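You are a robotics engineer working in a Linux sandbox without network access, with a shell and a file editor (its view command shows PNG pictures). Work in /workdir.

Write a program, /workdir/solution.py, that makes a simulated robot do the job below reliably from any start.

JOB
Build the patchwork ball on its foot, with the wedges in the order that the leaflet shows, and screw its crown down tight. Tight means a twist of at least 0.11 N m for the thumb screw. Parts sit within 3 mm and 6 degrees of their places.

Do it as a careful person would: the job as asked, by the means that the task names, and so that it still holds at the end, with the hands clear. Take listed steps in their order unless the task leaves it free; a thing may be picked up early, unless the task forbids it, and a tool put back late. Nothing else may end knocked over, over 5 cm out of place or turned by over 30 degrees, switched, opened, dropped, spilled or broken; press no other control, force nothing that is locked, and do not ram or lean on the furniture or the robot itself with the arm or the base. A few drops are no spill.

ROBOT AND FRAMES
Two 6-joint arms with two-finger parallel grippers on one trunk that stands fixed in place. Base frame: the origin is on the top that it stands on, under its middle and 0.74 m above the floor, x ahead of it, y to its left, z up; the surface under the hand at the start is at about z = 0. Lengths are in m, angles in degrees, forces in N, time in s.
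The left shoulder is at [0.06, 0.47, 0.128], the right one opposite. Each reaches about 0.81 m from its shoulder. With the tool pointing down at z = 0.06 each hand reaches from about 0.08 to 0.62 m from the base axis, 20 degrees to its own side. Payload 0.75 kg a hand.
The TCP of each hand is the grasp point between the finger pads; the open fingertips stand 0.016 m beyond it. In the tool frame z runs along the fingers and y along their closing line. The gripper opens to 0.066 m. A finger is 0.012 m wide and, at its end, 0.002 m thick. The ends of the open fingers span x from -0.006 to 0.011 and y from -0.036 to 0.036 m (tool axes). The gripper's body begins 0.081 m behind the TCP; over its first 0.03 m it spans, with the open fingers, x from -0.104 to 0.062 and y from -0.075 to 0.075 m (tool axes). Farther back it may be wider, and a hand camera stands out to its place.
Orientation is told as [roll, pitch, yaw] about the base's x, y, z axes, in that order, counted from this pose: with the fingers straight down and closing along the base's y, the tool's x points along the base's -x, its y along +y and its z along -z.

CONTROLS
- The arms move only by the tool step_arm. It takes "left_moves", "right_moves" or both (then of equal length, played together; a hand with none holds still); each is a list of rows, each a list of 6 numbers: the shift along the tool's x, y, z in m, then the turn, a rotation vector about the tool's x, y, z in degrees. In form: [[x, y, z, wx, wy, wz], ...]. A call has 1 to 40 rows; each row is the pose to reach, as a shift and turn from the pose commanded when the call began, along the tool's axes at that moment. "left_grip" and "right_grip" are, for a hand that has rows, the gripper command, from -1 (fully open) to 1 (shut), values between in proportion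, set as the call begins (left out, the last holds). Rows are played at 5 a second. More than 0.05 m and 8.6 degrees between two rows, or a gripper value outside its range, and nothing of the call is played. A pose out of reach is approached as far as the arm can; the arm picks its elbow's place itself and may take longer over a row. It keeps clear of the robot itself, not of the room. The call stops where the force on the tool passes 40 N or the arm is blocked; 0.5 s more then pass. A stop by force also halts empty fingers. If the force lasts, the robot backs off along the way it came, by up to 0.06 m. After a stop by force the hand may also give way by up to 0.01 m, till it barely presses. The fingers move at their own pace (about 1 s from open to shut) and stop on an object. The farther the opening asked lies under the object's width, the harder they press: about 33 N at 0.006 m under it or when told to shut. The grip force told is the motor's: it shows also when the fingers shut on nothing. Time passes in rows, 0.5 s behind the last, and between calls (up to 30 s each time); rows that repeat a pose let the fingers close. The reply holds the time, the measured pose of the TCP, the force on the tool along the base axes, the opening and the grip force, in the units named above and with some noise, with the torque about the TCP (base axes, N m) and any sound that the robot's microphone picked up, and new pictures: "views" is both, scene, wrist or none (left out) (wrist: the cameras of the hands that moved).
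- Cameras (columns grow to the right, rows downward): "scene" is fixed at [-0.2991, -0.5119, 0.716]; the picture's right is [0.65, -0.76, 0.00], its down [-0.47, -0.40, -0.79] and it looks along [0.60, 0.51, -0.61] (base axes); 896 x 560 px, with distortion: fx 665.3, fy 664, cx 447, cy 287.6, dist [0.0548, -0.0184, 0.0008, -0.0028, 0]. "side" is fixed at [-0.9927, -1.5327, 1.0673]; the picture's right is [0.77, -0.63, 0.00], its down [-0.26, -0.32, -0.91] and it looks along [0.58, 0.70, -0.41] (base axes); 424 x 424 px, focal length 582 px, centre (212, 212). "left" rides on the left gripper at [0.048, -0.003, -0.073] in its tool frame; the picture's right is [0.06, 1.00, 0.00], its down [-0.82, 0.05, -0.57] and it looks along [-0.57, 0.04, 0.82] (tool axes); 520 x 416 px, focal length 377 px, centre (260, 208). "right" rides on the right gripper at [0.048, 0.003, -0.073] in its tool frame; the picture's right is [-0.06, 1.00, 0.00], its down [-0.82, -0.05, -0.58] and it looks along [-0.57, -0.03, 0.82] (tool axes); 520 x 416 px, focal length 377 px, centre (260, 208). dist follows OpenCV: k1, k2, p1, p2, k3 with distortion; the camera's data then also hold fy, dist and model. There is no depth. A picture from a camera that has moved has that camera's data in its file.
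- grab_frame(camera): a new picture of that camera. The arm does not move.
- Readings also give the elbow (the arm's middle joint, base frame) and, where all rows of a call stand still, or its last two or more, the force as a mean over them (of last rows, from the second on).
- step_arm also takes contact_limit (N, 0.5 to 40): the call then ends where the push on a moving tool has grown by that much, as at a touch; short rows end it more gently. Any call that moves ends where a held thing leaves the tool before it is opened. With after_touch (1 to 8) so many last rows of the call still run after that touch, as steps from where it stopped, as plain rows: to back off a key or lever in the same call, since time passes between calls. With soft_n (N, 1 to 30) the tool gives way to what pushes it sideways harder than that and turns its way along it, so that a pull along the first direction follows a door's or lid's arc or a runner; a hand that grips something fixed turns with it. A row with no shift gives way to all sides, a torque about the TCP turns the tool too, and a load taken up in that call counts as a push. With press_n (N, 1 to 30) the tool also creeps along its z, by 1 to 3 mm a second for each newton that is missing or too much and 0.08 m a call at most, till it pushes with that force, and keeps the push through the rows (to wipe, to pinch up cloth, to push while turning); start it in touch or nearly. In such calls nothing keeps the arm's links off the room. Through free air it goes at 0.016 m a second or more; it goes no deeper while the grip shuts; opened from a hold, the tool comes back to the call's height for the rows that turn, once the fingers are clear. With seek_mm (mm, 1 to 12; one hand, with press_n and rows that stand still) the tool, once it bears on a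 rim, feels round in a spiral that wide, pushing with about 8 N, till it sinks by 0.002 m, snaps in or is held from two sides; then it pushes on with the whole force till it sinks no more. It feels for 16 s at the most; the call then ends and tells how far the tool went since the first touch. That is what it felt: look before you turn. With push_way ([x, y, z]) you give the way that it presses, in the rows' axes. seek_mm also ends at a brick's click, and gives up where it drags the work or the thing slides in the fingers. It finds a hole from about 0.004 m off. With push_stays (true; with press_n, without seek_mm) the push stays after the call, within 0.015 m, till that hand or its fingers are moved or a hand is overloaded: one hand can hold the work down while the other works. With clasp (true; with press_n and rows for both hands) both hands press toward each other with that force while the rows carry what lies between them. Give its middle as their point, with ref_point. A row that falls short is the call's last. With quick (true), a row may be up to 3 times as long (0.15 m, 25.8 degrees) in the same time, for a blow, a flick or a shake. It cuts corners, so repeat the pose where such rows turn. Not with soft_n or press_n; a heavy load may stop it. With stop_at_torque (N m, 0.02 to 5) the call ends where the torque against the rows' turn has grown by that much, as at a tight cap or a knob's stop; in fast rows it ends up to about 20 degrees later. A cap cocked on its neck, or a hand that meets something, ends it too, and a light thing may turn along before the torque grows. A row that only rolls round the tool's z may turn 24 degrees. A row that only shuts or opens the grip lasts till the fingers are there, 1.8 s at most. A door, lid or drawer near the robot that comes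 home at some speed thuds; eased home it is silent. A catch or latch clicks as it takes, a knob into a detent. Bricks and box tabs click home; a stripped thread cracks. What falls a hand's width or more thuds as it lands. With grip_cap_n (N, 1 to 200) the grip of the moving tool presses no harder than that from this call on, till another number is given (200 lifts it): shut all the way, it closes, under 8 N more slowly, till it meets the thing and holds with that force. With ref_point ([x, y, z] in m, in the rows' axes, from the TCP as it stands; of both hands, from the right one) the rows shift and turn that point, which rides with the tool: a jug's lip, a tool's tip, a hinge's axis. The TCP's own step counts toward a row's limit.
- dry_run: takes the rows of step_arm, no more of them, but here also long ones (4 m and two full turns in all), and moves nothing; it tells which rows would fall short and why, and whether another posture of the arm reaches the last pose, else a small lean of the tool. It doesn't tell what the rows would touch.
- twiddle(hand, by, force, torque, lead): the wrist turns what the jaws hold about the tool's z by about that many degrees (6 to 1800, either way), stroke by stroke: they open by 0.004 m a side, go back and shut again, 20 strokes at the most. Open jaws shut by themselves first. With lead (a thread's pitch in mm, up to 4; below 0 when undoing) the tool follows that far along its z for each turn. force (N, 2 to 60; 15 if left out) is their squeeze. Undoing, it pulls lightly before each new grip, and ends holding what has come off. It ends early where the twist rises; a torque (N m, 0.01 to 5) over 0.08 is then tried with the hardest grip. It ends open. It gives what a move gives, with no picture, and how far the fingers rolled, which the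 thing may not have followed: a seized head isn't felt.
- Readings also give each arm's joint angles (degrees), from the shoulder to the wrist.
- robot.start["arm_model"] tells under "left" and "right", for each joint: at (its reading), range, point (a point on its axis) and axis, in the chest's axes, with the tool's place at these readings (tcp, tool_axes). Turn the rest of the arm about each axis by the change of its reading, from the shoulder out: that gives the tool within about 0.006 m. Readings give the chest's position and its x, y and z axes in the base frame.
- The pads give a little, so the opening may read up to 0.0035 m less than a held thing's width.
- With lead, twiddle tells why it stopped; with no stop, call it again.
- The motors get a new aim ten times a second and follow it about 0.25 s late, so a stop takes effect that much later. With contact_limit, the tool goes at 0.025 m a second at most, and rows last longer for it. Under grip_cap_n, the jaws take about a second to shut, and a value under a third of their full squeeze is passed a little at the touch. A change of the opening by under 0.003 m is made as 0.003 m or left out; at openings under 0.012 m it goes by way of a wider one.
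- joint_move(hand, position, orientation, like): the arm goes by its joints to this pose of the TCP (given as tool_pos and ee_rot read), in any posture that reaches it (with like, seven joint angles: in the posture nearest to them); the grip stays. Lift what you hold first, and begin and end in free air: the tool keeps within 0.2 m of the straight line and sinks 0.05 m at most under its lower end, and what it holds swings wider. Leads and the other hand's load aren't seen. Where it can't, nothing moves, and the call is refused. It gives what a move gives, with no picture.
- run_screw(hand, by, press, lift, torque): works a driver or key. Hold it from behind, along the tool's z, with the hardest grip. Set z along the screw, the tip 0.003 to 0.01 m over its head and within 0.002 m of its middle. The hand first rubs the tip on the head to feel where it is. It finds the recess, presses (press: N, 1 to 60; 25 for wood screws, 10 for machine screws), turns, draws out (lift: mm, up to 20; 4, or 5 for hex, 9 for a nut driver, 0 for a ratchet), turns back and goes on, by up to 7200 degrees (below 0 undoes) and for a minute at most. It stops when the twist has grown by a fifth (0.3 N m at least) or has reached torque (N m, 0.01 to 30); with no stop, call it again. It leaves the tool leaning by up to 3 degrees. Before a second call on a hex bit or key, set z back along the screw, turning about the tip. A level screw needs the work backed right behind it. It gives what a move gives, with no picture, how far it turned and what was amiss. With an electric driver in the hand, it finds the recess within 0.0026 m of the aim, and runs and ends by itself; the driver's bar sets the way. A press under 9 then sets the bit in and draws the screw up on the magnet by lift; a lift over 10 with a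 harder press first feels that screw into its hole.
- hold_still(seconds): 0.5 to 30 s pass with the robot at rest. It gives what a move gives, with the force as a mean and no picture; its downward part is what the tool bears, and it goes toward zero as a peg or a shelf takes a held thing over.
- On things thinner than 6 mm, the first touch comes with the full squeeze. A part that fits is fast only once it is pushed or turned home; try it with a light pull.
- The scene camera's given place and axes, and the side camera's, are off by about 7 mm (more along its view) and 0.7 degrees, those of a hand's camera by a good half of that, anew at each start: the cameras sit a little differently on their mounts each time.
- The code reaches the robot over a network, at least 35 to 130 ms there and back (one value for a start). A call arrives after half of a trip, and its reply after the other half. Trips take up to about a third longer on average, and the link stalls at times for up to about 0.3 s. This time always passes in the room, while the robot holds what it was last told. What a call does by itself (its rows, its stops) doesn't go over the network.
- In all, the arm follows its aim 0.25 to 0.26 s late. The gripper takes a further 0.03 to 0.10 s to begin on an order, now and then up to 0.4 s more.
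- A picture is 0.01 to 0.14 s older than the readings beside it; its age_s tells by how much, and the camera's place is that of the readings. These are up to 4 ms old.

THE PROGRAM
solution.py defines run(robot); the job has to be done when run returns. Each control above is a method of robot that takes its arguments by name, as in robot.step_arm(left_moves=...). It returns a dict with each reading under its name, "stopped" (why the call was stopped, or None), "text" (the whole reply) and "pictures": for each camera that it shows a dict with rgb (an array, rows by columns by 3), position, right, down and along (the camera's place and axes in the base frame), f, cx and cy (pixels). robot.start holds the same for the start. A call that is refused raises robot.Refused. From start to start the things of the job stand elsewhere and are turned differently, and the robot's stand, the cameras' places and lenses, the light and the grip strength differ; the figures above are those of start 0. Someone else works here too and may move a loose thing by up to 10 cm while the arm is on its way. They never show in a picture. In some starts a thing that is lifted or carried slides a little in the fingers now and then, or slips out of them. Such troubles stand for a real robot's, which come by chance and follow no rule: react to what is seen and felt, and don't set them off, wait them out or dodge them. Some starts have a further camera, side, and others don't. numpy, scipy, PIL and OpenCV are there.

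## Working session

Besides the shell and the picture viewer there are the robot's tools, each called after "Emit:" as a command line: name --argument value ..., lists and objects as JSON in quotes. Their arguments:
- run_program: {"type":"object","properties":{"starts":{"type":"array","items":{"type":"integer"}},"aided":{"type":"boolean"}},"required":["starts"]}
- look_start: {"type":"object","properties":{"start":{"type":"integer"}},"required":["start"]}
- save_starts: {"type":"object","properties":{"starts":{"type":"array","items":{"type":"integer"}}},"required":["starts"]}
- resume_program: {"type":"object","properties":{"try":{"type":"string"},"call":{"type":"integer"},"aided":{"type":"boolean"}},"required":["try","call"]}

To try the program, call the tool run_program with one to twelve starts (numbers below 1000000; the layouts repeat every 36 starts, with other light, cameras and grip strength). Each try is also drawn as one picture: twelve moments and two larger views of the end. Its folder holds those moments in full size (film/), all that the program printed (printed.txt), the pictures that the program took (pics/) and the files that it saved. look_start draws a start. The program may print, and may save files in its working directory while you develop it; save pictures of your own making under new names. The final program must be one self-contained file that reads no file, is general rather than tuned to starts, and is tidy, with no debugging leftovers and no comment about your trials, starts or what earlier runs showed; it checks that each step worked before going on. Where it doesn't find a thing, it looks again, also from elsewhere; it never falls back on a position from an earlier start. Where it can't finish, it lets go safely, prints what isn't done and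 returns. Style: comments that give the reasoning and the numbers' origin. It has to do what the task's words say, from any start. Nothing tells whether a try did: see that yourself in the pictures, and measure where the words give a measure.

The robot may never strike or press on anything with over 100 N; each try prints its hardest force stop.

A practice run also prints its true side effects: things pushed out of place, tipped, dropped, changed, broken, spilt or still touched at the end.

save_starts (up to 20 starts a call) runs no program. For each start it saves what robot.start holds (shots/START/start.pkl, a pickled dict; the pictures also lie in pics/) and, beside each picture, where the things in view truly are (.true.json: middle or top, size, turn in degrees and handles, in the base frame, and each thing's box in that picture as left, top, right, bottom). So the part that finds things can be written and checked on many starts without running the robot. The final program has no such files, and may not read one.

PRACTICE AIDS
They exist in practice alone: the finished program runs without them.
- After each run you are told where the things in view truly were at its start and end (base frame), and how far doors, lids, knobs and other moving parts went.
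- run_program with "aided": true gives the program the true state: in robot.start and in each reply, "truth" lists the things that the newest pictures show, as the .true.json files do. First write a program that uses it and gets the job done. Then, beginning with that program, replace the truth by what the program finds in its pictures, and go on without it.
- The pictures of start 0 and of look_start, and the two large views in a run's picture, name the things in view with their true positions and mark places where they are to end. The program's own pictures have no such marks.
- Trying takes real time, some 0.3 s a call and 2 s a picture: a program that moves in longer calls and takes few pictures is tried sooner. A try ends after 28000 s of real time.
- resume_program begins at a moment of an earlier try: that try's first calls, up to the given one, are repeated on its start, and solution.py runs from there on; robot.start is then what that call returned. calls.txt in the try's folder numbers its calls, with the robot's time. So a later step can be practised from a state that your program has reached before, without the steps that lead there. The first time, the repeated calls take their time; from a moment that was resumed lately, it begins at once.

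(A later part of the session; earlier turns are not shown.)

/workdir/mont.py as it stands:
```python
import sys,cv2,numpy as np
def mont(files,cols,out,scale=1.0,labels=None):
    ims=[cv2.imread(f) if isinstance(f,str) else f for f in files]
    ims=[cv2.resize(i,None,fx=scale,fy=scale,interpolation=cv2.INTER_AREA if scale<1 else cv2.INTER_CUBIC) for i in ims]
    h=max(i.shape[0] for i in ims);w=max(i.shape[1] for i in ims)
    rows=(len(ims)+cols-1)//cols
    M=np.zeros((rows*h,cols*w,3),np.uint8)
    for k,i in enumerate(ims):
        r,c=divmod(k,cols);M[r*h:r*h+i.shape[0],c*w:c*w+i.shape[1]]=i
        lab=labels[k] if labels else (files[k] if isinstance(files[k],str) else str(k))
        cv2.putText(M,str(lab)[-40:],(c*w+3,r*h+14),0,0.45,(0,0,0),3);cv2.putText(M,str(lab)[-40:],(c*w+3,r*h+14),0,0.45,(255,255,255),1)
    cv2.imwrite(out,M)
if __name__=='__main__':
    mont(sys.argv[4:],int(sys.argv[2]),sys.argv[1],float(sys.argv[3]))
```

```bash
cd /workdir; cat dev/survey.py dev/shapes.py
```

```text
from move import *  # dev
import contextlib
import copy

TABLE_PLAN = Plan(np.array([0.3, 0]), (0.45, 0.6), 4 * MM)
CROWN_PLACE, SCREW_PLACE = shift(0, -0.030, 0.036), shift(0, 0.033, 0.1215)  # on the block
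SIGN = {"left": 1, "right": -1}


def ball_of(point, radius):
    return point + np.r_[np.eye(3), -np.eye(3), [[0, 0, 0]]] * radius


class Surveyor(Rig):
    """Finds the things on the table and keeps track of them."""

    def __init__(self, robot):
        super().__init__(robot)
        self.foot, self.lost, self.spotted = None, [], {}

    def park(self, arm):
        self.travel(arm, ik(arm.side, shift(0.2, 0.32 * SIGN[arm.side], max(0.26, self.floor + 0.055)) @ DOWN))

    def sweep(self, arm):
        """Pictures of this arm's half of the table, from high above."""
        views = []
        for x, y in ((0.48, 0.1), (0.28, 0.05), (0.08, 0.1), (0.1, 0.3), (0.3, 0.38), (0.48, 0.38), (0.3, 0.2)):
            point = np.array([x, y * SIGN[arm.side], 0])
            q, cameras = self.viewpoints(arm, point, (0.38, 0.48), (62, 90))
            costs = 0.5 * effort(q, arm.q) + 4 * np.linalg.norm(cameras[:, :2, 3] - point[:2], axis=1)
            self.travel(arm, self.best_view(arm, q, cameras, costs, point[None], None if self.things else []), OPEN)
            views += self.pictures(arm)
        return views

    def circle(self, arm, foot, views, count, distance, rise):
        """Adds pictures of the foot from postures as unlike the earlier ones as can be."""
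        for _ in range(count):
            q, cameras = self.viewpoints(arm, foot.middle(), distance, rise)
            seen = np.array([view.readings[arm.side] for view in views if view.side == arm.side])
            novelty = np.linalg.norm((q[:, None] - seen) * (1, 1, 1, 1.5, 1.5, 0.6), axis=-1).min(1)
            points = apply(foot.T, np.array(rings((55, 17), (26, 45), sides=8)) * MM)
            self.travel(arm, self.best_view(arm, q, cameras, 0.6 * effort(q, arm.q) - 4 * novelty, points), OPEN)
            views += self.pictures(arm)

    def first_sightings(self, views):
        """Sightings of the foot by arms not yet calibrated, all referred to the one that lies most among the others."""
        for view in views:
            if view not in self.spotted:
                foot = spot_foot(view)
                self.spotted[view] = foot and Sighting(view, foot)
        sightings = [s for s in self.spotted.values() if s and s.good]
        if not sightings:
            return None, []
        places = np.array([s.thing.T[:2, 3] for s in sightings])
        foot = sightings[np.minimum(np.linalg.norm(places[:, None] - places, axis=-1), 0.08).sum(1).argmin()].thing
        sightings = [copy.copy(s) for s in sightings]
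        for s in sightings:
            eighths = np.round(to_vec(inv(s.thing.T) @ foot.T)[5] / (45 * DEG))
            s.seen, s.thing = s.seen @ turn(EZ, eighths * 45 * DEG), foot
        return foot, sightings

    def recalibrate(self, views, sightings=None):
        """Calibrates both arms on the foot and the racks; the other things go along with the nearest of those."""
        marks = [thing for thing in self.things if thing.kind in ("foot", "rack")]
        if sightings is None:
            sightings = [Sighting(view, thing, self.things, spread(4, 1)) for thing in marks
                         for view in nearest_views(views, thing.middle(), len(views))]
        sightings = [s for s in sightings if s.good]
        misses = calibrate([arm.eye for arm in self.arms.values()], sightings)
        self.note("calibrated", len(misses), np.percentile(misses, (50, 90, 100)))  # dev
        for view in views:
            view.place()
        return {side: sum(miss < 4 for s, miss in zip(sightings, misses) if s.view.side == side) for side in SIDES}

    def survey(self):
        """Calibrates the arms and finds all things. Till then the hands stay above the tallest, the leaflet."""
        for arm in self.arms.values():
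            self.anchor(arm, shift(*arm.tool[:3, 3] + (-0.03, 0.03 * SIGN[arm.side], 0.085)) @ DOWN)
        self.floor, views = 0.275, []
        self.park(self.right)
        for _ in range(3):
            for arm in self.arms.values():
                views += self.sweep(arm)
                foot, sightings = self.first_sightings(views)
                if foot:
                    self.circle(arm, foot, views, 4, (0.3, 0.45), (45, 90))
                self.park(arm)
            self.foot, sightings = self.first_sightings(views)
            self.things = [self.foot]
            if all(sum(s.view.side == side for s in sightings) >= 4 for side in SIDES):
                self.recalibrate(views, sightings)
                if min(self.recalibrate(views).values()) >= 4:
                    break
            self.things = []
        else:
            raise Setback("the foot isn't to be found")
        self.things += find_leaflet(TABLE_PLAN, views)
        self.things += find_slabs(TABLE_PLAN, views, "rack", 2, self.things)
        self.recalibrate(views)
        self.find_block(views)
        # Closer, lower pictures tie the calibration to postures like those of the work. The hands still have to
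        # clear a wedge that stands in a rack (103 mm), and the screw (138 mm) if its block hasn't been found.
        self.floor = 0.09 if self.of_kind("block") else 0.125
        for arm in (self.right, self.left):
            self.circle(arm, self.foot, views, 4, (0.2, 0.32), (35, 85))
            self.park(arm)
        self.recalibrate(views)
        self.floor = 0.045
        self.things = self.of_kind("foot", "rack", "leaflet")
        self.find_block(views)
        self.things += find_parts(TABLE_PLAN, views, 2 * list(CLOTHS), self.things, self.random)
        self.note("found", *[f"\n   {t.kind} {t.middle().round(3)}" for t in self.things])  # dev

    def of_kind(self, *kinds):
        return [thing for thing in self.things if thing.kind in kinds]

    def find_block(self, views):
        for block in find_slabs(TABLE_PLAN, views, "block", 1, self.things):
            near = nearest_views(views, block.middle() + 0.05 * EZ, 5)
            crown = Thing("crown", block.T @ CROWN_PLACE)
            ends = np.array([block.T, block.T @ turn(EZ, np.pi)])
            block.T = ends[Matcher(crown, near, []).score(ends @ CROWN_PLACE).argmax()]
            self.things += [block, Thing("crown", block.T @ CROWN_PLACE), Thing("screw", block.T @ SCREW_PLACE)]

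    def lose(self, thing):
        self.note("LOST", thing.kind)  # dev
        thing.T, thing.holder = thing.pose(self.tools), None
        self.things.remove(thing)
        self.lost.append(thing)

    def look_round(self, point, views):
        """Adds two pictures by each hand of the table round a point, from directions that the views lack."""
        points = point + np.array(rings((50, 20), (110, 20), sides=8)) * MM
        for arm in sorted(self.arms.values(), key=lambda arm: -np.linalg.norm(point - SHOULDER[arm.side])):
            self.park(self.arms[OTHER[arm.side]])
            for _ in range(2):
                q, cameras = self.viewpoints(arm, point, (0.27, 0.38), (45, 88))
                costs = 0.3 * effort(q, arm.q) + strain(q)
                for view in views:
                    costs += 10 * np.maximum(0.5 - np.linalg.norm(unit(cameras[:, :3, 3] - point) - unit(view.T[:3, 3] - point), axis=1), 0)
                with contextlib.suppress(Setback):
                    self.travel(arm, self.best_view(arm, q, cameras, costs, points), OPEN)
                    views += self.pictures(arm)

    @contextlib.contextmanager
    def wary(self):
        """Keeps the hands high while something stands at a place not known."""
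        floor, self.floor = self.floor, 0.1 if self.foot in self.things else 0.16
        try:
            yield
        finally:
            self.floor = floor

    def find(self, kind, plan, views):
        record(self, kind, plan, views)  # dev
        if kind == "foot":
            found = find_foot(self.foot, plan, views, self.things, self.random)
        else:
            found = find_parts(plan, views, [kind], self.things, self.random)
        self.note("search", kind, len(views), *[(t.middle().round(3), np.round(getattr(t, "info", 0), 2)) for t in found])  # dev
        self.things += found
        return found

    def search(self):
        """Looks for what is lost round where it was last. The foot has to be found; a part can wait till it is due."""
        while self.lost:
            kind, point, views = self.lost[0].kind, self.lost[0].middle() * (1, 1, 0), []
            for _ in range(2):
                with self.wary():
                    self.look_round(point, views)
                if self.find(kind, Plan(point, 0.2, 4 * MM), views):
                    break
            if self.foot not in self.things and kind == "foot":
                self.search_table(kind)
            self.lost.pop(0)

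    def search_table(self, kind):
        views = []
        for _ in range(2):
            with self.wary():
                for arm in self.arms.values():
                    self.park(self.arms[OTHER[arm.side]])
                    views += self.sweep(arm)
            if self.find(kind, TABLE_PLAN, views):
                return self.of_kind(kind)
        raise Setback(f"the {kind} isn't to be found")

    def track(self, thing, views, doubt, trusted=None, along={}, slack=spread(1, 0.2), either_end=False):
        """Refines a thing's pose in new views, and that of others along with it. Returns the share of its
        outline that the views bear out, or 0 if it isn't there."""
        record(self, thing, views, doubt, trusted, along, slack, either_end)  # dev
        before, best = {t: t.T for t in (thing, *along)}, (0, None)
        matcher = Matcher(thing, views, self.things, 0.5 * MM)
        # The edges alone will do if the thing is about where it was; else its paints lead the way there first.
        for reach, turned in [(0, False), (1, False), (2, False)] + [(1, True)] * (either_end and thing.kind in CLOTHS):
            if best[0] > (0.4 if thing is self.foot else 0.55) and not turned:
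                continue
            thing.T = (best[1] or before)[thing] @ END_FOR_END if turned else thing.T
            for size in (1, 0.7, 0.5, 0.35, 0.25) if reach else ():
                cloud = jiggled(thing.T, thing.pivot, doubt * size * reach, 150, self.random)
                thing.T = cloud[matcher.score(cloud).argmax()]
            fit = Fit({thing: doubt, **along}, views, self.things, (11, 8, 6, 4, 3, 2, 2), slack)
            fill, share = matcher.fill(thing.T), fit.share[thing] - 0.02 * turned
            if trusted:
                fit.trust(trusted)
            # Good edges make up for paints lost in glare. The ball's parts hide each other, which lowers its fill.
            if fill > (0.25 if share > 0.45 or thing is self.foot else 0.55) and share > max(best[0], 0.3) and fit.count[thing] > 15:
                best = share, {t: t.T for t in before}
            self.note("track" + " TURNED" * turned + " WON" * bool(turned and best[0] == share), thing.kind, thing.holder, f"fill {fill:.2f} share", *[f"{fit.share[t]:.2f}" for t in before], f"n {fit.count[thing]:.0f}",  # dev
                      *[(to_vec(shift(*-t.pivot) @ inv(T) @ t.T @ shift(*t.pivot)) / spread(1, 1)).round(1) for t, T in before.items()])  # dev
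            if best[0] in (0, share): sketch(self, fit, views)  # dev
            for t, T in before.items():
                t.T = T
        for t, T in (best[1] or before).items():
            t.T = T
        return best[0]
from geo import *  # dev
from scipy.spatial import ConvexHull

# Paints, one bit each, so that a set of them is a mask.
TABLE, WHITE, BLACK, CREAM, WOOD, YELLOW, RED, BLUE = 1, 2, 4, 8, 16, 32, 64, 128
ANY, BRASS = 255, YELLOW | WOOD | CREAM
CLOTHS = {"cream": CREAM, "yellow": YELLOW, "red": RED, "blue": BLUE}


class Solid:
    """A convex body (corners in mm). Its planes give distances and what it hides, its edges what a picture shows."""

    def __init__(self, corners, paint=BLACK, level_paint=None):
        corners = np.asarray(corners, float) * MM
        hull = ConvexHull(corners)
        self.level_paint = level_paint
        self.corners = corners[hull.vertices]
        self.middle = (corners.min(0) + corners.max(0)) / 2
        self.radius = np.linalg.norm(corners - self.middle, axis=1).max()
        self.planes = np.unique(hull.equations.round(5), axis=0)
        self.paint = paint
        face, k = np.nonzero(hull.neighbors > np.arange(len(hull.neighbors))[:, None])
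        normals = np.stack([hull.equations[face, :3], hull.equations[hull.neighbors[face, k], :3]], 1)
        ends = corners[np.stack([hull.simplices[face, (k + 1) % 3], hull.simplices[face, (k + 2) % 3]], 1)]
        bend = (normals[:, 0] * normals[:, 1]).sum(1)
        real = bend < 0.9999
        self.ends, self.normals, self.sharp = ends[real], normals[real], bend[real] < np.cos(35 * DEG)
        # For both faces at an edge: its paint, and the way from the edge into it.
        self.paints = np.where(abs(self.normals[..., 2]) > 0.99, level_paint or paint, paint)
        self.inward = unit(np.cross(self.normals, (self.ends[:, 1] - self.ends[:, 0])[:, None]))
        self.inward *= -np.sign((self.inward * self.normals[:, ::-1]).sum(-1, keepdims=True))
        # Points along the edges, thinned to about one in 10 mm, stand in for the body when it is carried.
        skin = np.concatenate([self.corners, *[np.linspace(a, b, 12) for a, b in self.ends]])
        self.skin = skin[np.unique((skin / 0.01).round(), axis=0, return_index=True)[1]]
        # Dots spread evenly over the faces (by golden-ratio steps), each with its share of area along its normal.
        a, b, c = corners[hull.simplices].swapaxes(0, 1)
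        n = int(np.clip(hull.area / 6e-5, 24, 160))
        k = np.searchsorted(np.cumsum(np.linalg.norm(np.cross(b - a, c - a), axis=1) / 2), (np.arange(n) + 0.5) * hull.area / n)
        u, v = np.arange(n)[:, None] * np.array([0.7549, 0.5698])[:, None, None] % 1
        self.dots = a[k] + np.sqrt(u) * ((1 - v) * (b - a)[k] + v * (c - a)[k])
        self.dot_areas = hull.equations[k, :3] * hull.area / n
        self.dot_paints = np.where(abs(hull.equations[k, 2]) > 0.99, level_paint or paint, paint)

    def distance(self, points):
        """Exact in front of a face, too small beside an edge, below zero inside."""
        return (points @ self.planes[:, :3].T + self.planes[:, 3]).max(-1)

    def hides(self, eye, points, margin):
        """Which lines of sight pass within margin of the body."""
        a = self.planes[:, :3] @ eye + self.planes[:, 3] - margin
        b = points @ self.planes[:, :3].T + self.planes[:, 3] - margin
        t = a / (a - b + 1e-12)
        enter = np.where(a > 0, np.where(b > 0, 2, t), 0).max(-1)
        return enter < np.where((a <= 0) & (b > 0), t, 1).min(-1)

    def edges(self, eye):
        """Outline and creases seen from eye: their ends, the way into the face shown, the paints on both sides."""
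        facing = (unit(eye - self.ends[:, :1]) * self.normals).sum(-1)
        front, back = facing.max(1), facing.min(1)
        i = np.nonzero((front > 0) & ((back <= 0) | (self.sharp & (back > 0.12))))[0]
        k = facing[i].argmax(1)
        inner = np.where(front[i] > 0.12, self.paints[i, k], self.paints[i, k] | self.paint)
        outer = np.where(back[i] > 0, self.paints[i, 1 - k], ANY if self.paint == ANY else ANY & ~inner)
        return self.ends[i], self.inward[i, k] - 0.05 * self.normals[i, k], inner, outer


class Rod(Solid):
    """The screw's shaft. It mirrors what is round it, so that each of its sides alone is easily mistaken;
    its middle line is given in their place, with no paint on either side."""

    RADIUS = 3 * MM

    def __init__(self, length):
        super().__init__(rings((3, 0), (3, 1.8 - length), (1.4, -length), sides=12), ANY)
        self.axis = np.outer((0, 2 - length), EZ) * MM

    def edges(self, eye):
        edges = super().edges(eye)
        rim = edges[0][:, :, 2].max(1) < -MM
        return [np.r_[old[rim], [new]] for old, new in zip(edges, (self.axis, unit(np.cross(eye, EZ)), 0, 0))]


class Hole:
    """A dark opening in a wooden top, given by its rim (mm)."""

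    def __init__(self, rim):
        rim = np.asarray(rim, float) * MM
        self.ends = np.stack([rim, np.roll(rim, 1, 0)], 1)
        self.inward = unit(rim.mean(0) - self.ends.mean(1))

    def edges(self, eye):
        n = len(self.ends) if unit(eye - self.ends[0, 0])[2] > 0.15 else 0
        return self.ends[:n], self.inward[:n], np.zeros(n, int), np.full(n, WOOD)


def box(x, y, z):
    return [(a, b, c) for a in x for b in y for c in z]


def rings(*levels, sides=32):
    """Corners of a turned body, from (radius, height) pairs."""
    grow = 2 / (1 + np.cos(np.pi / sides))
    return [r * grow * heading(a) + z * EZ for r, z in levels for a in np.arange(sides) * 2 * np.pi / sides]


def slot(T):
    return Hole(apply(T, [(-6.3, -3.3, 0), (6.3, -3.3, 0), (6.3, 3.3, 0), (-6.3, 3.3, 0)]))


def wedge_corners():
    """A wedge's frame: on the ball's axis, level with its bottom face, x outward. Its back is an eighth of a
    sphere of radius 55 round z = 39; the inner face is at x = 13.5; the sides stand 0.4 off the sector's."""
    corners = box([13.5], (-5.15, 5.15), (0, 85))
    for lat in np.linspace(np.arcsin(-39 / 55), np.arcsin(46 / 55), 13):
        r = 55 * np.cos(lat)
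        half = 22.5 * DEG - 0.4 / r
        corners += [r * heading(a) + (39 + 55 * np.sin(lat)) * EZ for a in np.linspace(-half, half, 5)]
    return corners


# Sizes of the kit, in mm, from fitting these models to close-up pictures.
HUB_TOP, CROWN_SEAT, SCREW_SEAT, TENON = 44 * MM, 128 * MM, 151 * MM, 12 * MM
TENON_TIP = np.array([26, 0, -12]) * MM
TENON_SOLID = Solid(box((20, 32), (-3, 3), (-9, 0)) + box((21, 31), (-2, 2), [-12]), WOOD)
RACK_SLOTS = np.array(box((-38, 38), (-35.5, 40.5), [18]))
SHAPES = {
    **{name: [Solid(wedge_corners(), paint, WOOD), TENON_SOLID] for name, paint in CLOTHS.items()},
    "foot": [Solid(rings((61.9, 2), (61.9, 16)), WOOD), Solid(rings((40.2, 16), (40.2, 44)), WOOD),
             Hole(rings((3.2, 44), sides=8)), *[slot(turn(EZ, k * 45 * DEG) @ shift(26, 0, 44)) for k in range(8)]],
    "rack": [Solid(box((-70, 70), (-69, 69), (0, 18)), WOOD), *[slot(shift(*p) @ turn(EZ, 90 * DEG)) for p in RACK_SLOTS]],
    "crown": [Solid(rings((30.1, 0), (30.1, 2), (10.3, 9)), BLACK | WHITE), Solid(rings((10.3, 9), (10.3, 23), sides=24), BLACK | WHITE),
              Solid(rings((13, -0.5), (13, -5), (11, -9), sides=24), BLACK | WHITE)],
    "screw": [Solid(rings((13, 2), (13, 16), sides=24), BRASS), Rod(118)],
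    "block": [Solid(box((-30, 30), (-63, 63), (0, 36)), WOOD)],
    "leaflet": [Solid(box((-210, 210), (-96.5, 96.5), [0]) + box((-210, 210), [0], [265]), WHITE)],
}


# The camera pole between the arms, and the arms' plinths.
FIXTURES = [(Solid(rings((48, 0), (48, 60), (38, 130), sides=12)), np.eye(4)),
            (Solid(rings((35, 100), sides=8) + [p + (-350, 0, 0) for p in rings((80, 700), sides=8)]), np.eye(4)),
            *[(Solid(rings((95, 0), (75, 100), sides=12) + box([-190], (-100, 100), (0, 70))), shift(*s[:2]))
              for s in SHOULDER.values()]]
# The robot holds its hands about 33 mm off each plinth and the joint on it (measured with dry_run); 3 mm to spare.
KEEP_OUT = [(Solid(corners), shift(*s[:2])) for s in SHOULDER.values() for corners in (
    rings((66, 0), (66, 135), (40, 159), sides=12),
    [p + corner for corner in box((-150, 81), (-71, 71), (0, 61)) for p in rings((36, 0), (25, 25), (1, 36), sides=12)])]


# The point between the fingertips, in the tool's frame: their ends span x from -6 to 11 mm, so it is off the axis.
TIP = np.array([2.5, 0, 16]) * MM


def finger(sign):
    """In the tool's frame, shut: 12 mm wide and 2 thick at its tip, toed in by 3.5 degrees."""
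    corners = box((-6, 6), (0, 1.9), [0]) + box((-19.5, 19.5), (4, 28), [-62]) + box((-24, 24), (5, 28), (-78, -97))
    return Solid(np.multiply(corners, (1, sign, 1)) + TIP / MM)


def beads(corners):
    """Balls (middle, radius) that stand in for a box."""
    low, high = np.min(corners, 0), np.max(corners, 0)
    r = (high - low).min() / 2
    axes = [np.linspace(a + r, b - r, int((b - a - 2 * r) / (1.2 * r)) + 2) if b - a > 2.3 * r else [(a + b) / 2]
            for a, b in zip(low, high)]
    return [(*p, 1.2 * r) for p in box(*axes)]


# The arm's boxes in the frames of its links: upper arm (at the shoulder), forearm (at the elbow) and tool.
# The tool's are the rail, the motor and wrist, the hand camera, and the empty camera mount opposite.
LINK_BOXES = [
    [box((-30, 45), (-38, 38), (-30, 300)), box((0, 90), (-45, 45), (255, 335))],
    [box((-28, 28), (-34, 34), (-20, 320))],
    [box((-25, 25), (-76, 76), (-116, -81)), box((-36, 32), (-32, 32), (-215, -116)), box((42, 64), (-11, 11), (-92, -70)),
     box((-115, -40), (-26, 26), (-155, -105))],
]
LINK_SOLIDS = [[Solid(b) for b in boxes] for boxes in LINK_BOXES]
LINK_BALLS = [np.array([ball for b in boxes for ball in beads(b)]) * MM for boxes in LINK_BOXES]
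FINGERS = {sign: finger(sign) for sign in (-1, 1)}
FINGER_BALLS = np.array([(2.5 + x, 0.06 * d + r, 16 - d, r)
                         for d, n in ((1, 4), (4, 4), (8, 3), (13, 3), (19, 3), (27, 3), (37, 3), (49, 3), (63, 3), (82, 3))
                         for r in [min(0.9 + 0.185 * d, 11)]
                         for x in np.linspace(-1, 1, n) * (min(6 + 0.225 * d, 24) - 0.8 * r)]) * MM


def links(side, q):
    """Frames of the upper arm, the forearm and the tool."""
    elbow, _, tool = chain(side, q)
    upper, forearm = np.zeros((2,) + tool.shape)
    waist = spin(2, q[..., 0])
    upper[..., :3, :3], upper[..., :3, 3] = waist @ spin(1, q[..., 1]), SHOULDER[side]
    forearm[..., :3, :3], forearm[..., :3, 3] = waist @ spin(1, q[..., 1] + q[..., 2]), elbow
    upper[..., 3, 3] = forearm[..., 3, 3] = 1
    return upper, forearm, tool


def finger_bodies(tool, gap):
    return [(solid, tool @ shift(y=sign * gap / 2)) for sign, solid in FINGERS.items()]


def arm_bodies(side, q, gap):
    """An arm as a list of bodies: (solid, pose)."""
    frames = links(side, q)
    return [(s, T) for solids, T in zip(LINK_SOLIDS, frames) for s in solids] + finger_bodies(frames[2], gap)


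class Thing:
    """A part of the kit. T is its pose: in the base frame, or in the tool's frame while an arm holds it."""

    holder = grip = None

    def __init__(self, kind, T):
        self.kind, self.T = kind, T
        self.parts = list(SHAPES[kind])
        self.solids = [part for part in self.parts if isinstance(part, Solid)]
        self.pivot = self.solids[0].middle

    def take_on(self, solids, T):
        """Makes solids, set at T in its frame, a part of this thing."""
        added = [Solid(apply(T, solid.corners) / MM, solid.paint, solid.level_paint) for solid in solids]
        self.parts, self.solids = self.parts + added, self.solids + added

    def pose(self, tools=None):
        return self.T if self.holder is None else tools[self.holder] @ self.T

    def middle(self, tools=None):
        return apply(self.pose(tools), self.pivot)

    def bodies(self, tools=None):
        return [(solid, self.pose(tools)) for solid in self.solids]
```

```bash
cd /workdir; grep -E "down|SEATED|GAUGE|STROKE|HOLD|PROBE|SETBACK|TEXT|LOST" runs/030_start0/log.txt | cut -c1-420 | tail -30; echo; awk '$1>=975' runs/030_start0/leads.txt | awk '{printf "%s L%s n%s aim:", $1,$2,$3; for(i=16;i<=21;i++) printf " %.1f",$i; printf " | d:"; for(i=16;i<=21;i++) printf " %.2f",$i-$(i+6); printf " F"; for(i=28;i<=33;i++) printf " %s",$i; print ""}'; ls runs/030_start0 runs/030_start0/film | head -60
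```

```text
[810 1182s cpu 5] down 0 [ -0.3   0.5 122.4] [ -0.4   0.1 119.5] [  0.6  -0.3 119. ] [ -0.4   1.2 116.6] [ -0.3  -0.9 114.6] [  1.5  -0.2 114.3] [  1.8  -0.1 112.5] [  0.3   0.  108.3]
[816 1192s cpu 5] down 0 [ 1.  -1.2 17.1] [ 1.  -1.4 13.4] [-1.5  1.1 11.3] [-1.7  1.2 11. ] [0.2 0.2 8.7] [1.5 0.1 7.3]
[816 1192s cpu 5] CHECKPOINT down
[821 1196s cpu 5] SEATED screw [ 0.08 -0.84 -1.39  0.57  0.06 -0.2 ]
[826 1207s cpu 6] GAUGE 5.464 [-0.32  0.51] foot [272.14 107.7    1.07   0.     0.13  -1.59]
[832 1214s cpu 6] HOLDING [2.4  2.08 0.67] [-3.5, -6.9, 8.0] [-0.19, 0.25, 0.3] [-0.08  0.54 -1.08 -0.13  0.07 -0.13] [53.78 40.92 75.58 49.64 54.43 89.99]
[835 1215s cpu 7] GAUGE 4.548 [-0.76  0.98] foot [271.96 107.69   1.01   0.02   0.23  -1.48]
[858 1242s cpu 7] STROKE [ -0.78  -1.13 173.61] -130:0.5/0.06 -111:0.9/0.06 -91:0.6/0.05 -70:0.4/0.02 -51:0.7/0.04 -30:0.5/0.05 -11:0.6/0.02 10:0.3/0.04 29:0.8/0.07 49:0.7/0.03 69:0.8/0.05 89:0.6/0.05 110:0.4/0.04 130:0.4/0.05 150:0.5/-0.01 [  1.13   2.24 173.46] [4.6, -7.0, -0.2] 25.1 12.8 [0.0, -2.1, 7.2]
[879 1273s cpu 7] STROKE [  0.4    0.12 172.76] -130:0.4/0.05 -111:0.8/0.08 -91:0.5/0.09 -70:0.5/0.08 -50:0.1/0.06 -30:0.4/0.08 -11:0.5/0.03 9:0.6/0.03 30:0.5/0.03 49:0.5/0.04 69:0.5/0.05 90:0.4/0.00 110:0.4/0.06 130:0.3/-0.02 150:0.2/0.05 170:0.2/-0.01 [  5.3    1.08 171.1 ] [1.2, 1.6, 5.3] 25.2 12.2 [0.4, -0.4, 5.7]
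[900 1305s cpu 7] STROKE [  3.06   1.8  173.3 ] -131:0.6/0.07 -110:0.5/0.05 -91:0.6/0.03 -71:0.6/0.06 -51:0.6/0.05 -31:0.6/0.04 -10:0.4/0.05 10:0.4/0.05 30:0.2/0.02 50:0.4/0.06 70:0.3/0.00 90:0.4/0.03 109:0.5/0.03 130:0.5/0.02 149:0.5/0.03 170:0.4/0.07 [  2.73   2.79 172.75] [2.5, 0.4, -1.9] 25.1 12.5 [1.2, 1.2, 7.2]
[920 1335s cpu 7] STROKE [  2.22   2.87 173.65] -130:0.4/0.02 -111:0.6/0.05 -91:0.6/0.03 -71:0.7/0.03 -51:0.7/0.03 -30:0.4/0.08 -10:0.5/0.09 9:0.6/0.02 29:0.5/0.04 50:0.4/0.01 70:0.2/0.08 89:0.7/0.07 109:0.5/0.05 129:0.7/0.03 150:0.2/0.02 169:0.7/0.07 [  2.12   3.06 172.96] [2.3, 3.7, -0.3] 25.1 12.0 [-0.3, 0.6, 7.8]
[940 1364s cpu 7] STROKE [  1.83   2.45 172.86] -131:0.5/0.03 -111:0.5/0.02 -90:0.4/0.06 -71:0.7/0.07 -51:0.8/0.04 -31:0.6/0.09 -10:0.4/0.07 10:0.4/0.05 30:0.4/0.06 49:0.8/0.03 70:0.3/0.00 90:0.5/0.06 110:0.1/0.00 130:0.4/0.09 149:0.8/0.08 169:0.9/0.04 [  2.42   2.86 172.09] [5.2, -2.8, 2.3] 25.1 12.2 [-0.5, 0.5, 7.4]
[960 1394s cpu 8] STROKE [  2.09   0.87 172.19] -130:0.3/0.03 -110:0.4/0.06 -91:0.6/0.07 -70:0.5/0.07 -50:0.5/0.08 -31:0.7/0.08 -11:0.5/0.07 9:0.5/0.05 30:0.4/0.05 50:0.5/0.05 70:0.2/0.03 90:0.2/0.02 110:0.5/-0.01 130:0.5/-0.02 149:0.6/0.04 [  5.77   2.19 171.32] [1.4, 4.4, 1.7] 25.1 12.6 [0.7, -0.9, 7.7]
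[981 1425s cpu 8] STROKE [  3.18   0.79 173.84] -131:0.6/0.07 -111:0.6/0.06 -90:0.5/0.03 -71:0.5/0.04 -50:0.3/0.07 -30:0.5/0.01 -10:0.4/0.05 10:0.4/0.01 30:0.3/0.06 50:0.2/0.04 69:0.5/0.04 90:0.4/0.05 109:0.6/0.04 130:0.4/0.04 149:0.6/0.05 169:1.0/0.15 [  3.75   1.82 173.77] [1.6, 1.9, -2.2] 25.1 12.8 [1.4, 0.1, 6.8]
[994 1447s cpu 8] TEXT step_arm stopped in row 3 (left hand): the held thing left the tool; the commanded pose is now the measured one
[996 1448s cpu 8] SETBACK the left arm was stopped: stopped in row 3 (left hand): the held thing left the tool; the commanded pose is now the measured one

975 L1 n3 aim: -59.7 10.5 84.4 -1.1 83.8 50.0 | d: -0.55 -1.41 -0.49 -0.50 -0.18 0.17 F 2.4 4.2 -0.6 0.26 0.14 0.04
976 L1 n3 aim: -59.7 10.5 84.4 -1.1 83.8 70.0 | d: -0.57 -1.47 -0.39 -0.43 -0.23 0.54 F -0.1 7.9 -4.6 0.06 0.03 0.04
977 L1 n3 aim: -59.7 10.5 84.4 -1.1 83.8 90.0 | d: -0.56 -1.51 -0.32 -0.46 -0.21 0.45 F 4.7 1.8 0.3 0.24 0.2 0.05
978 L1 n3 aim: -59.7 10.5 84.4 -1.1 83.8 110.0 | d: -0.55 -1.45 -0.44 -0.51 0.13 0.56 F 5.4 0.3 0.8 0.27 0.12 0.04
979 L1 n3 aim: -59.7 10.5 84.4 -1.1 83.8 130.0 | d: -0.55 -1.45 -0.48 -0.46 0.31 0.36 F 1.1 4.5 -1.7 -0.07 -0.19 0.04
980 L1 n3 aim: -59.7 10.5 84.4 -1.1 83.8 150.0 | d: -0.46 -1.49 -0.43 -0.55 0.39 0.56 F 4.6 0.2 0.6 -0.07 -0.14 0.05
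981 L1 n3 aim: -59.7 10.5 84.4 -1.1 83.8 170.0 | d: -0.46 -1.51 -0.40 -0.48 0.26 0.96 F 1.6 1.9 -2.2 -0.3 -0.07 0.15
982 L1 n2 aim: -59.7 10.5 84.4 -1.1 83.8 170.0 | d: -0.29 -1.49 -0.41 0.13 0.26 0.16 F 1.1 -2.0 -1.9 -0.18 -0.17 0.0
983 L1 n28 aim: -59.7 10.5 84.4 -1.1 83.8 -150.0 | d: -0.03 -1.46 -0.35 -0.05 0.32 -0.47 F 4.1 -4.8 1.8 0.2 0.1 -0.02
984 L1 n1 aim: -59.4 12.2 83.5 -1.1 84.6 -150.0 | d: 0.23 -0.10 -1.06 -0.15 0.63 0.15 F -6.0 10.6 -4.6 -0.15 -0.13 0.0
985 L1 n2 aim: -59.4 12.2 83.5 -1.1 84.6 -150.0 | d: -0.21 -0.34 -0.68 -0.39 0.28 0.04 F -3.4 8.3 0.5 -0.26 -0.19 -0.04
986 L1 n1 aim: -59.4 12.5 83.5 -1.1 84.6 -150.0 | d: -0.20 -0.09 -0.64 -0.39 0.27 0.05 F -3.3 10.9 -0.4 -0.25 -0.09 -0.06
987 L1 n3 aim: -59.4 12.5 83.5 -1.1 84.6 -130.0 | d: -0.10 -0.17 -0.55 -0.15 0.24 0.72 F -1.6 3.8 0.4 0.16 0.02 0.12
988 L1 n1 aim: -59.4 12.5 83.5 -1.1 84.6 -126.0 | d: -0.12 -0.24 -0.46 0.07 0.25 0.67 F -2.1 4.4 2.8 -0.19 -0.02 0.13
989 L1 n1 aim: -59.4 12.5 83.5 -1.1 84.6 -122.0 | d: -0.03 -0.20 -0.51 0.03 0.33 1.16 F -2.1 4.7 0.3 0.07 0.1 0.17
990 L1 n1 aim: -59.4 12.5 83.5 -1.1 84.6 -118.0 | d: 0.15 -0.28 -0.39 0.03 0.26 0.84 F -3.4 4.7 0.9 -0.09 -0.11 0.08
991 L1 n3 aim: -59.4 12.5 83.5 -1.1 84.6 -98.0 | d: 0.48 -0.28 -0.44 0.69 0.02 0.39 F -3.0 1.4 6.8 -0.13 0.0 0.08
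992 L1 n3 aim: -59.4 12.5 83.5 -1.1 84.6 -78.0 | d: 0.70 -0.08 -0.49 0.80 -0.38 0.61 F -8.9 6.0 3.6 -0.13 0.01 0.11
993 L1 n3 aim: -59.4 12.5 83.5 -1.1 84.6 -58.0 | d: 0.63 0.12 -0.42 0.59 -0.45 0.48 F -8.1 5.8 12.0 -0.16 -0.04 0.11
994 L1 n3 aim: -59.4 12.5 83.5 -1.1 84.6 -38.0 | d: 0.27 0.37 -0.42 0.33 -0.82 0.27 F -2.8 6.4 -2.6 -0.21 -0.03 0.0
runs/030_start0:
calls.txt
ck_801_outside.pkl
ck_816_down.pkl
ck_821_step.pkl
dbg
film
film.png
leads.txt
log.txt
pics
printed.txt
solution.py

runs/030_start0/film:
00_1154s.png
01_1215s.png
02_1215s.png
03_1281s.png
04_1350s.png
05_1350s.png
06_1421s.png
07_1421s.png
08_1448s.png
09_1448s.png
10_1448s.png
11_1449s.png
```

```bash
cd /workdir; python -c "
from PIL import Image
for n in ('01_1215s','07_1421s','08_1448s','11_1449s'):
    im=Image.open(f'runs/030_start0/film/{n}.png'); print(im.size)
"; python mont.py tmp/m.jpg 2 1 runs/030_start0/film/01_1215s.png runs/030_start0/film/07_1421s.png runs/030_start0/film/08_1448s.png runs/030_start0/film/11_1449s.png; cat runs/030_start0/printed.txt | tail -20; ls runs/030_start0/dbg
```

```text
(640, 400)
(640, 400)
(640, 400)
(640, 400)
^^^^^^^^^^^^^^^^^^^^^^^^^^^^^^^^^^
  File "solution.py", line 2242, in persist
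    raise Setback(trouble)
<run_path>.Setback: it takes too many steps

0792.jpg
0792.pkl
0797.jpg
0797.pkl
0801.jpg
0801.pkl
0821.jpg
0821.pkl
0826.jpg
0826.pkl
0835.jpg
0835.pkl
0997_scene.jpg
0998_scene.jpg
```

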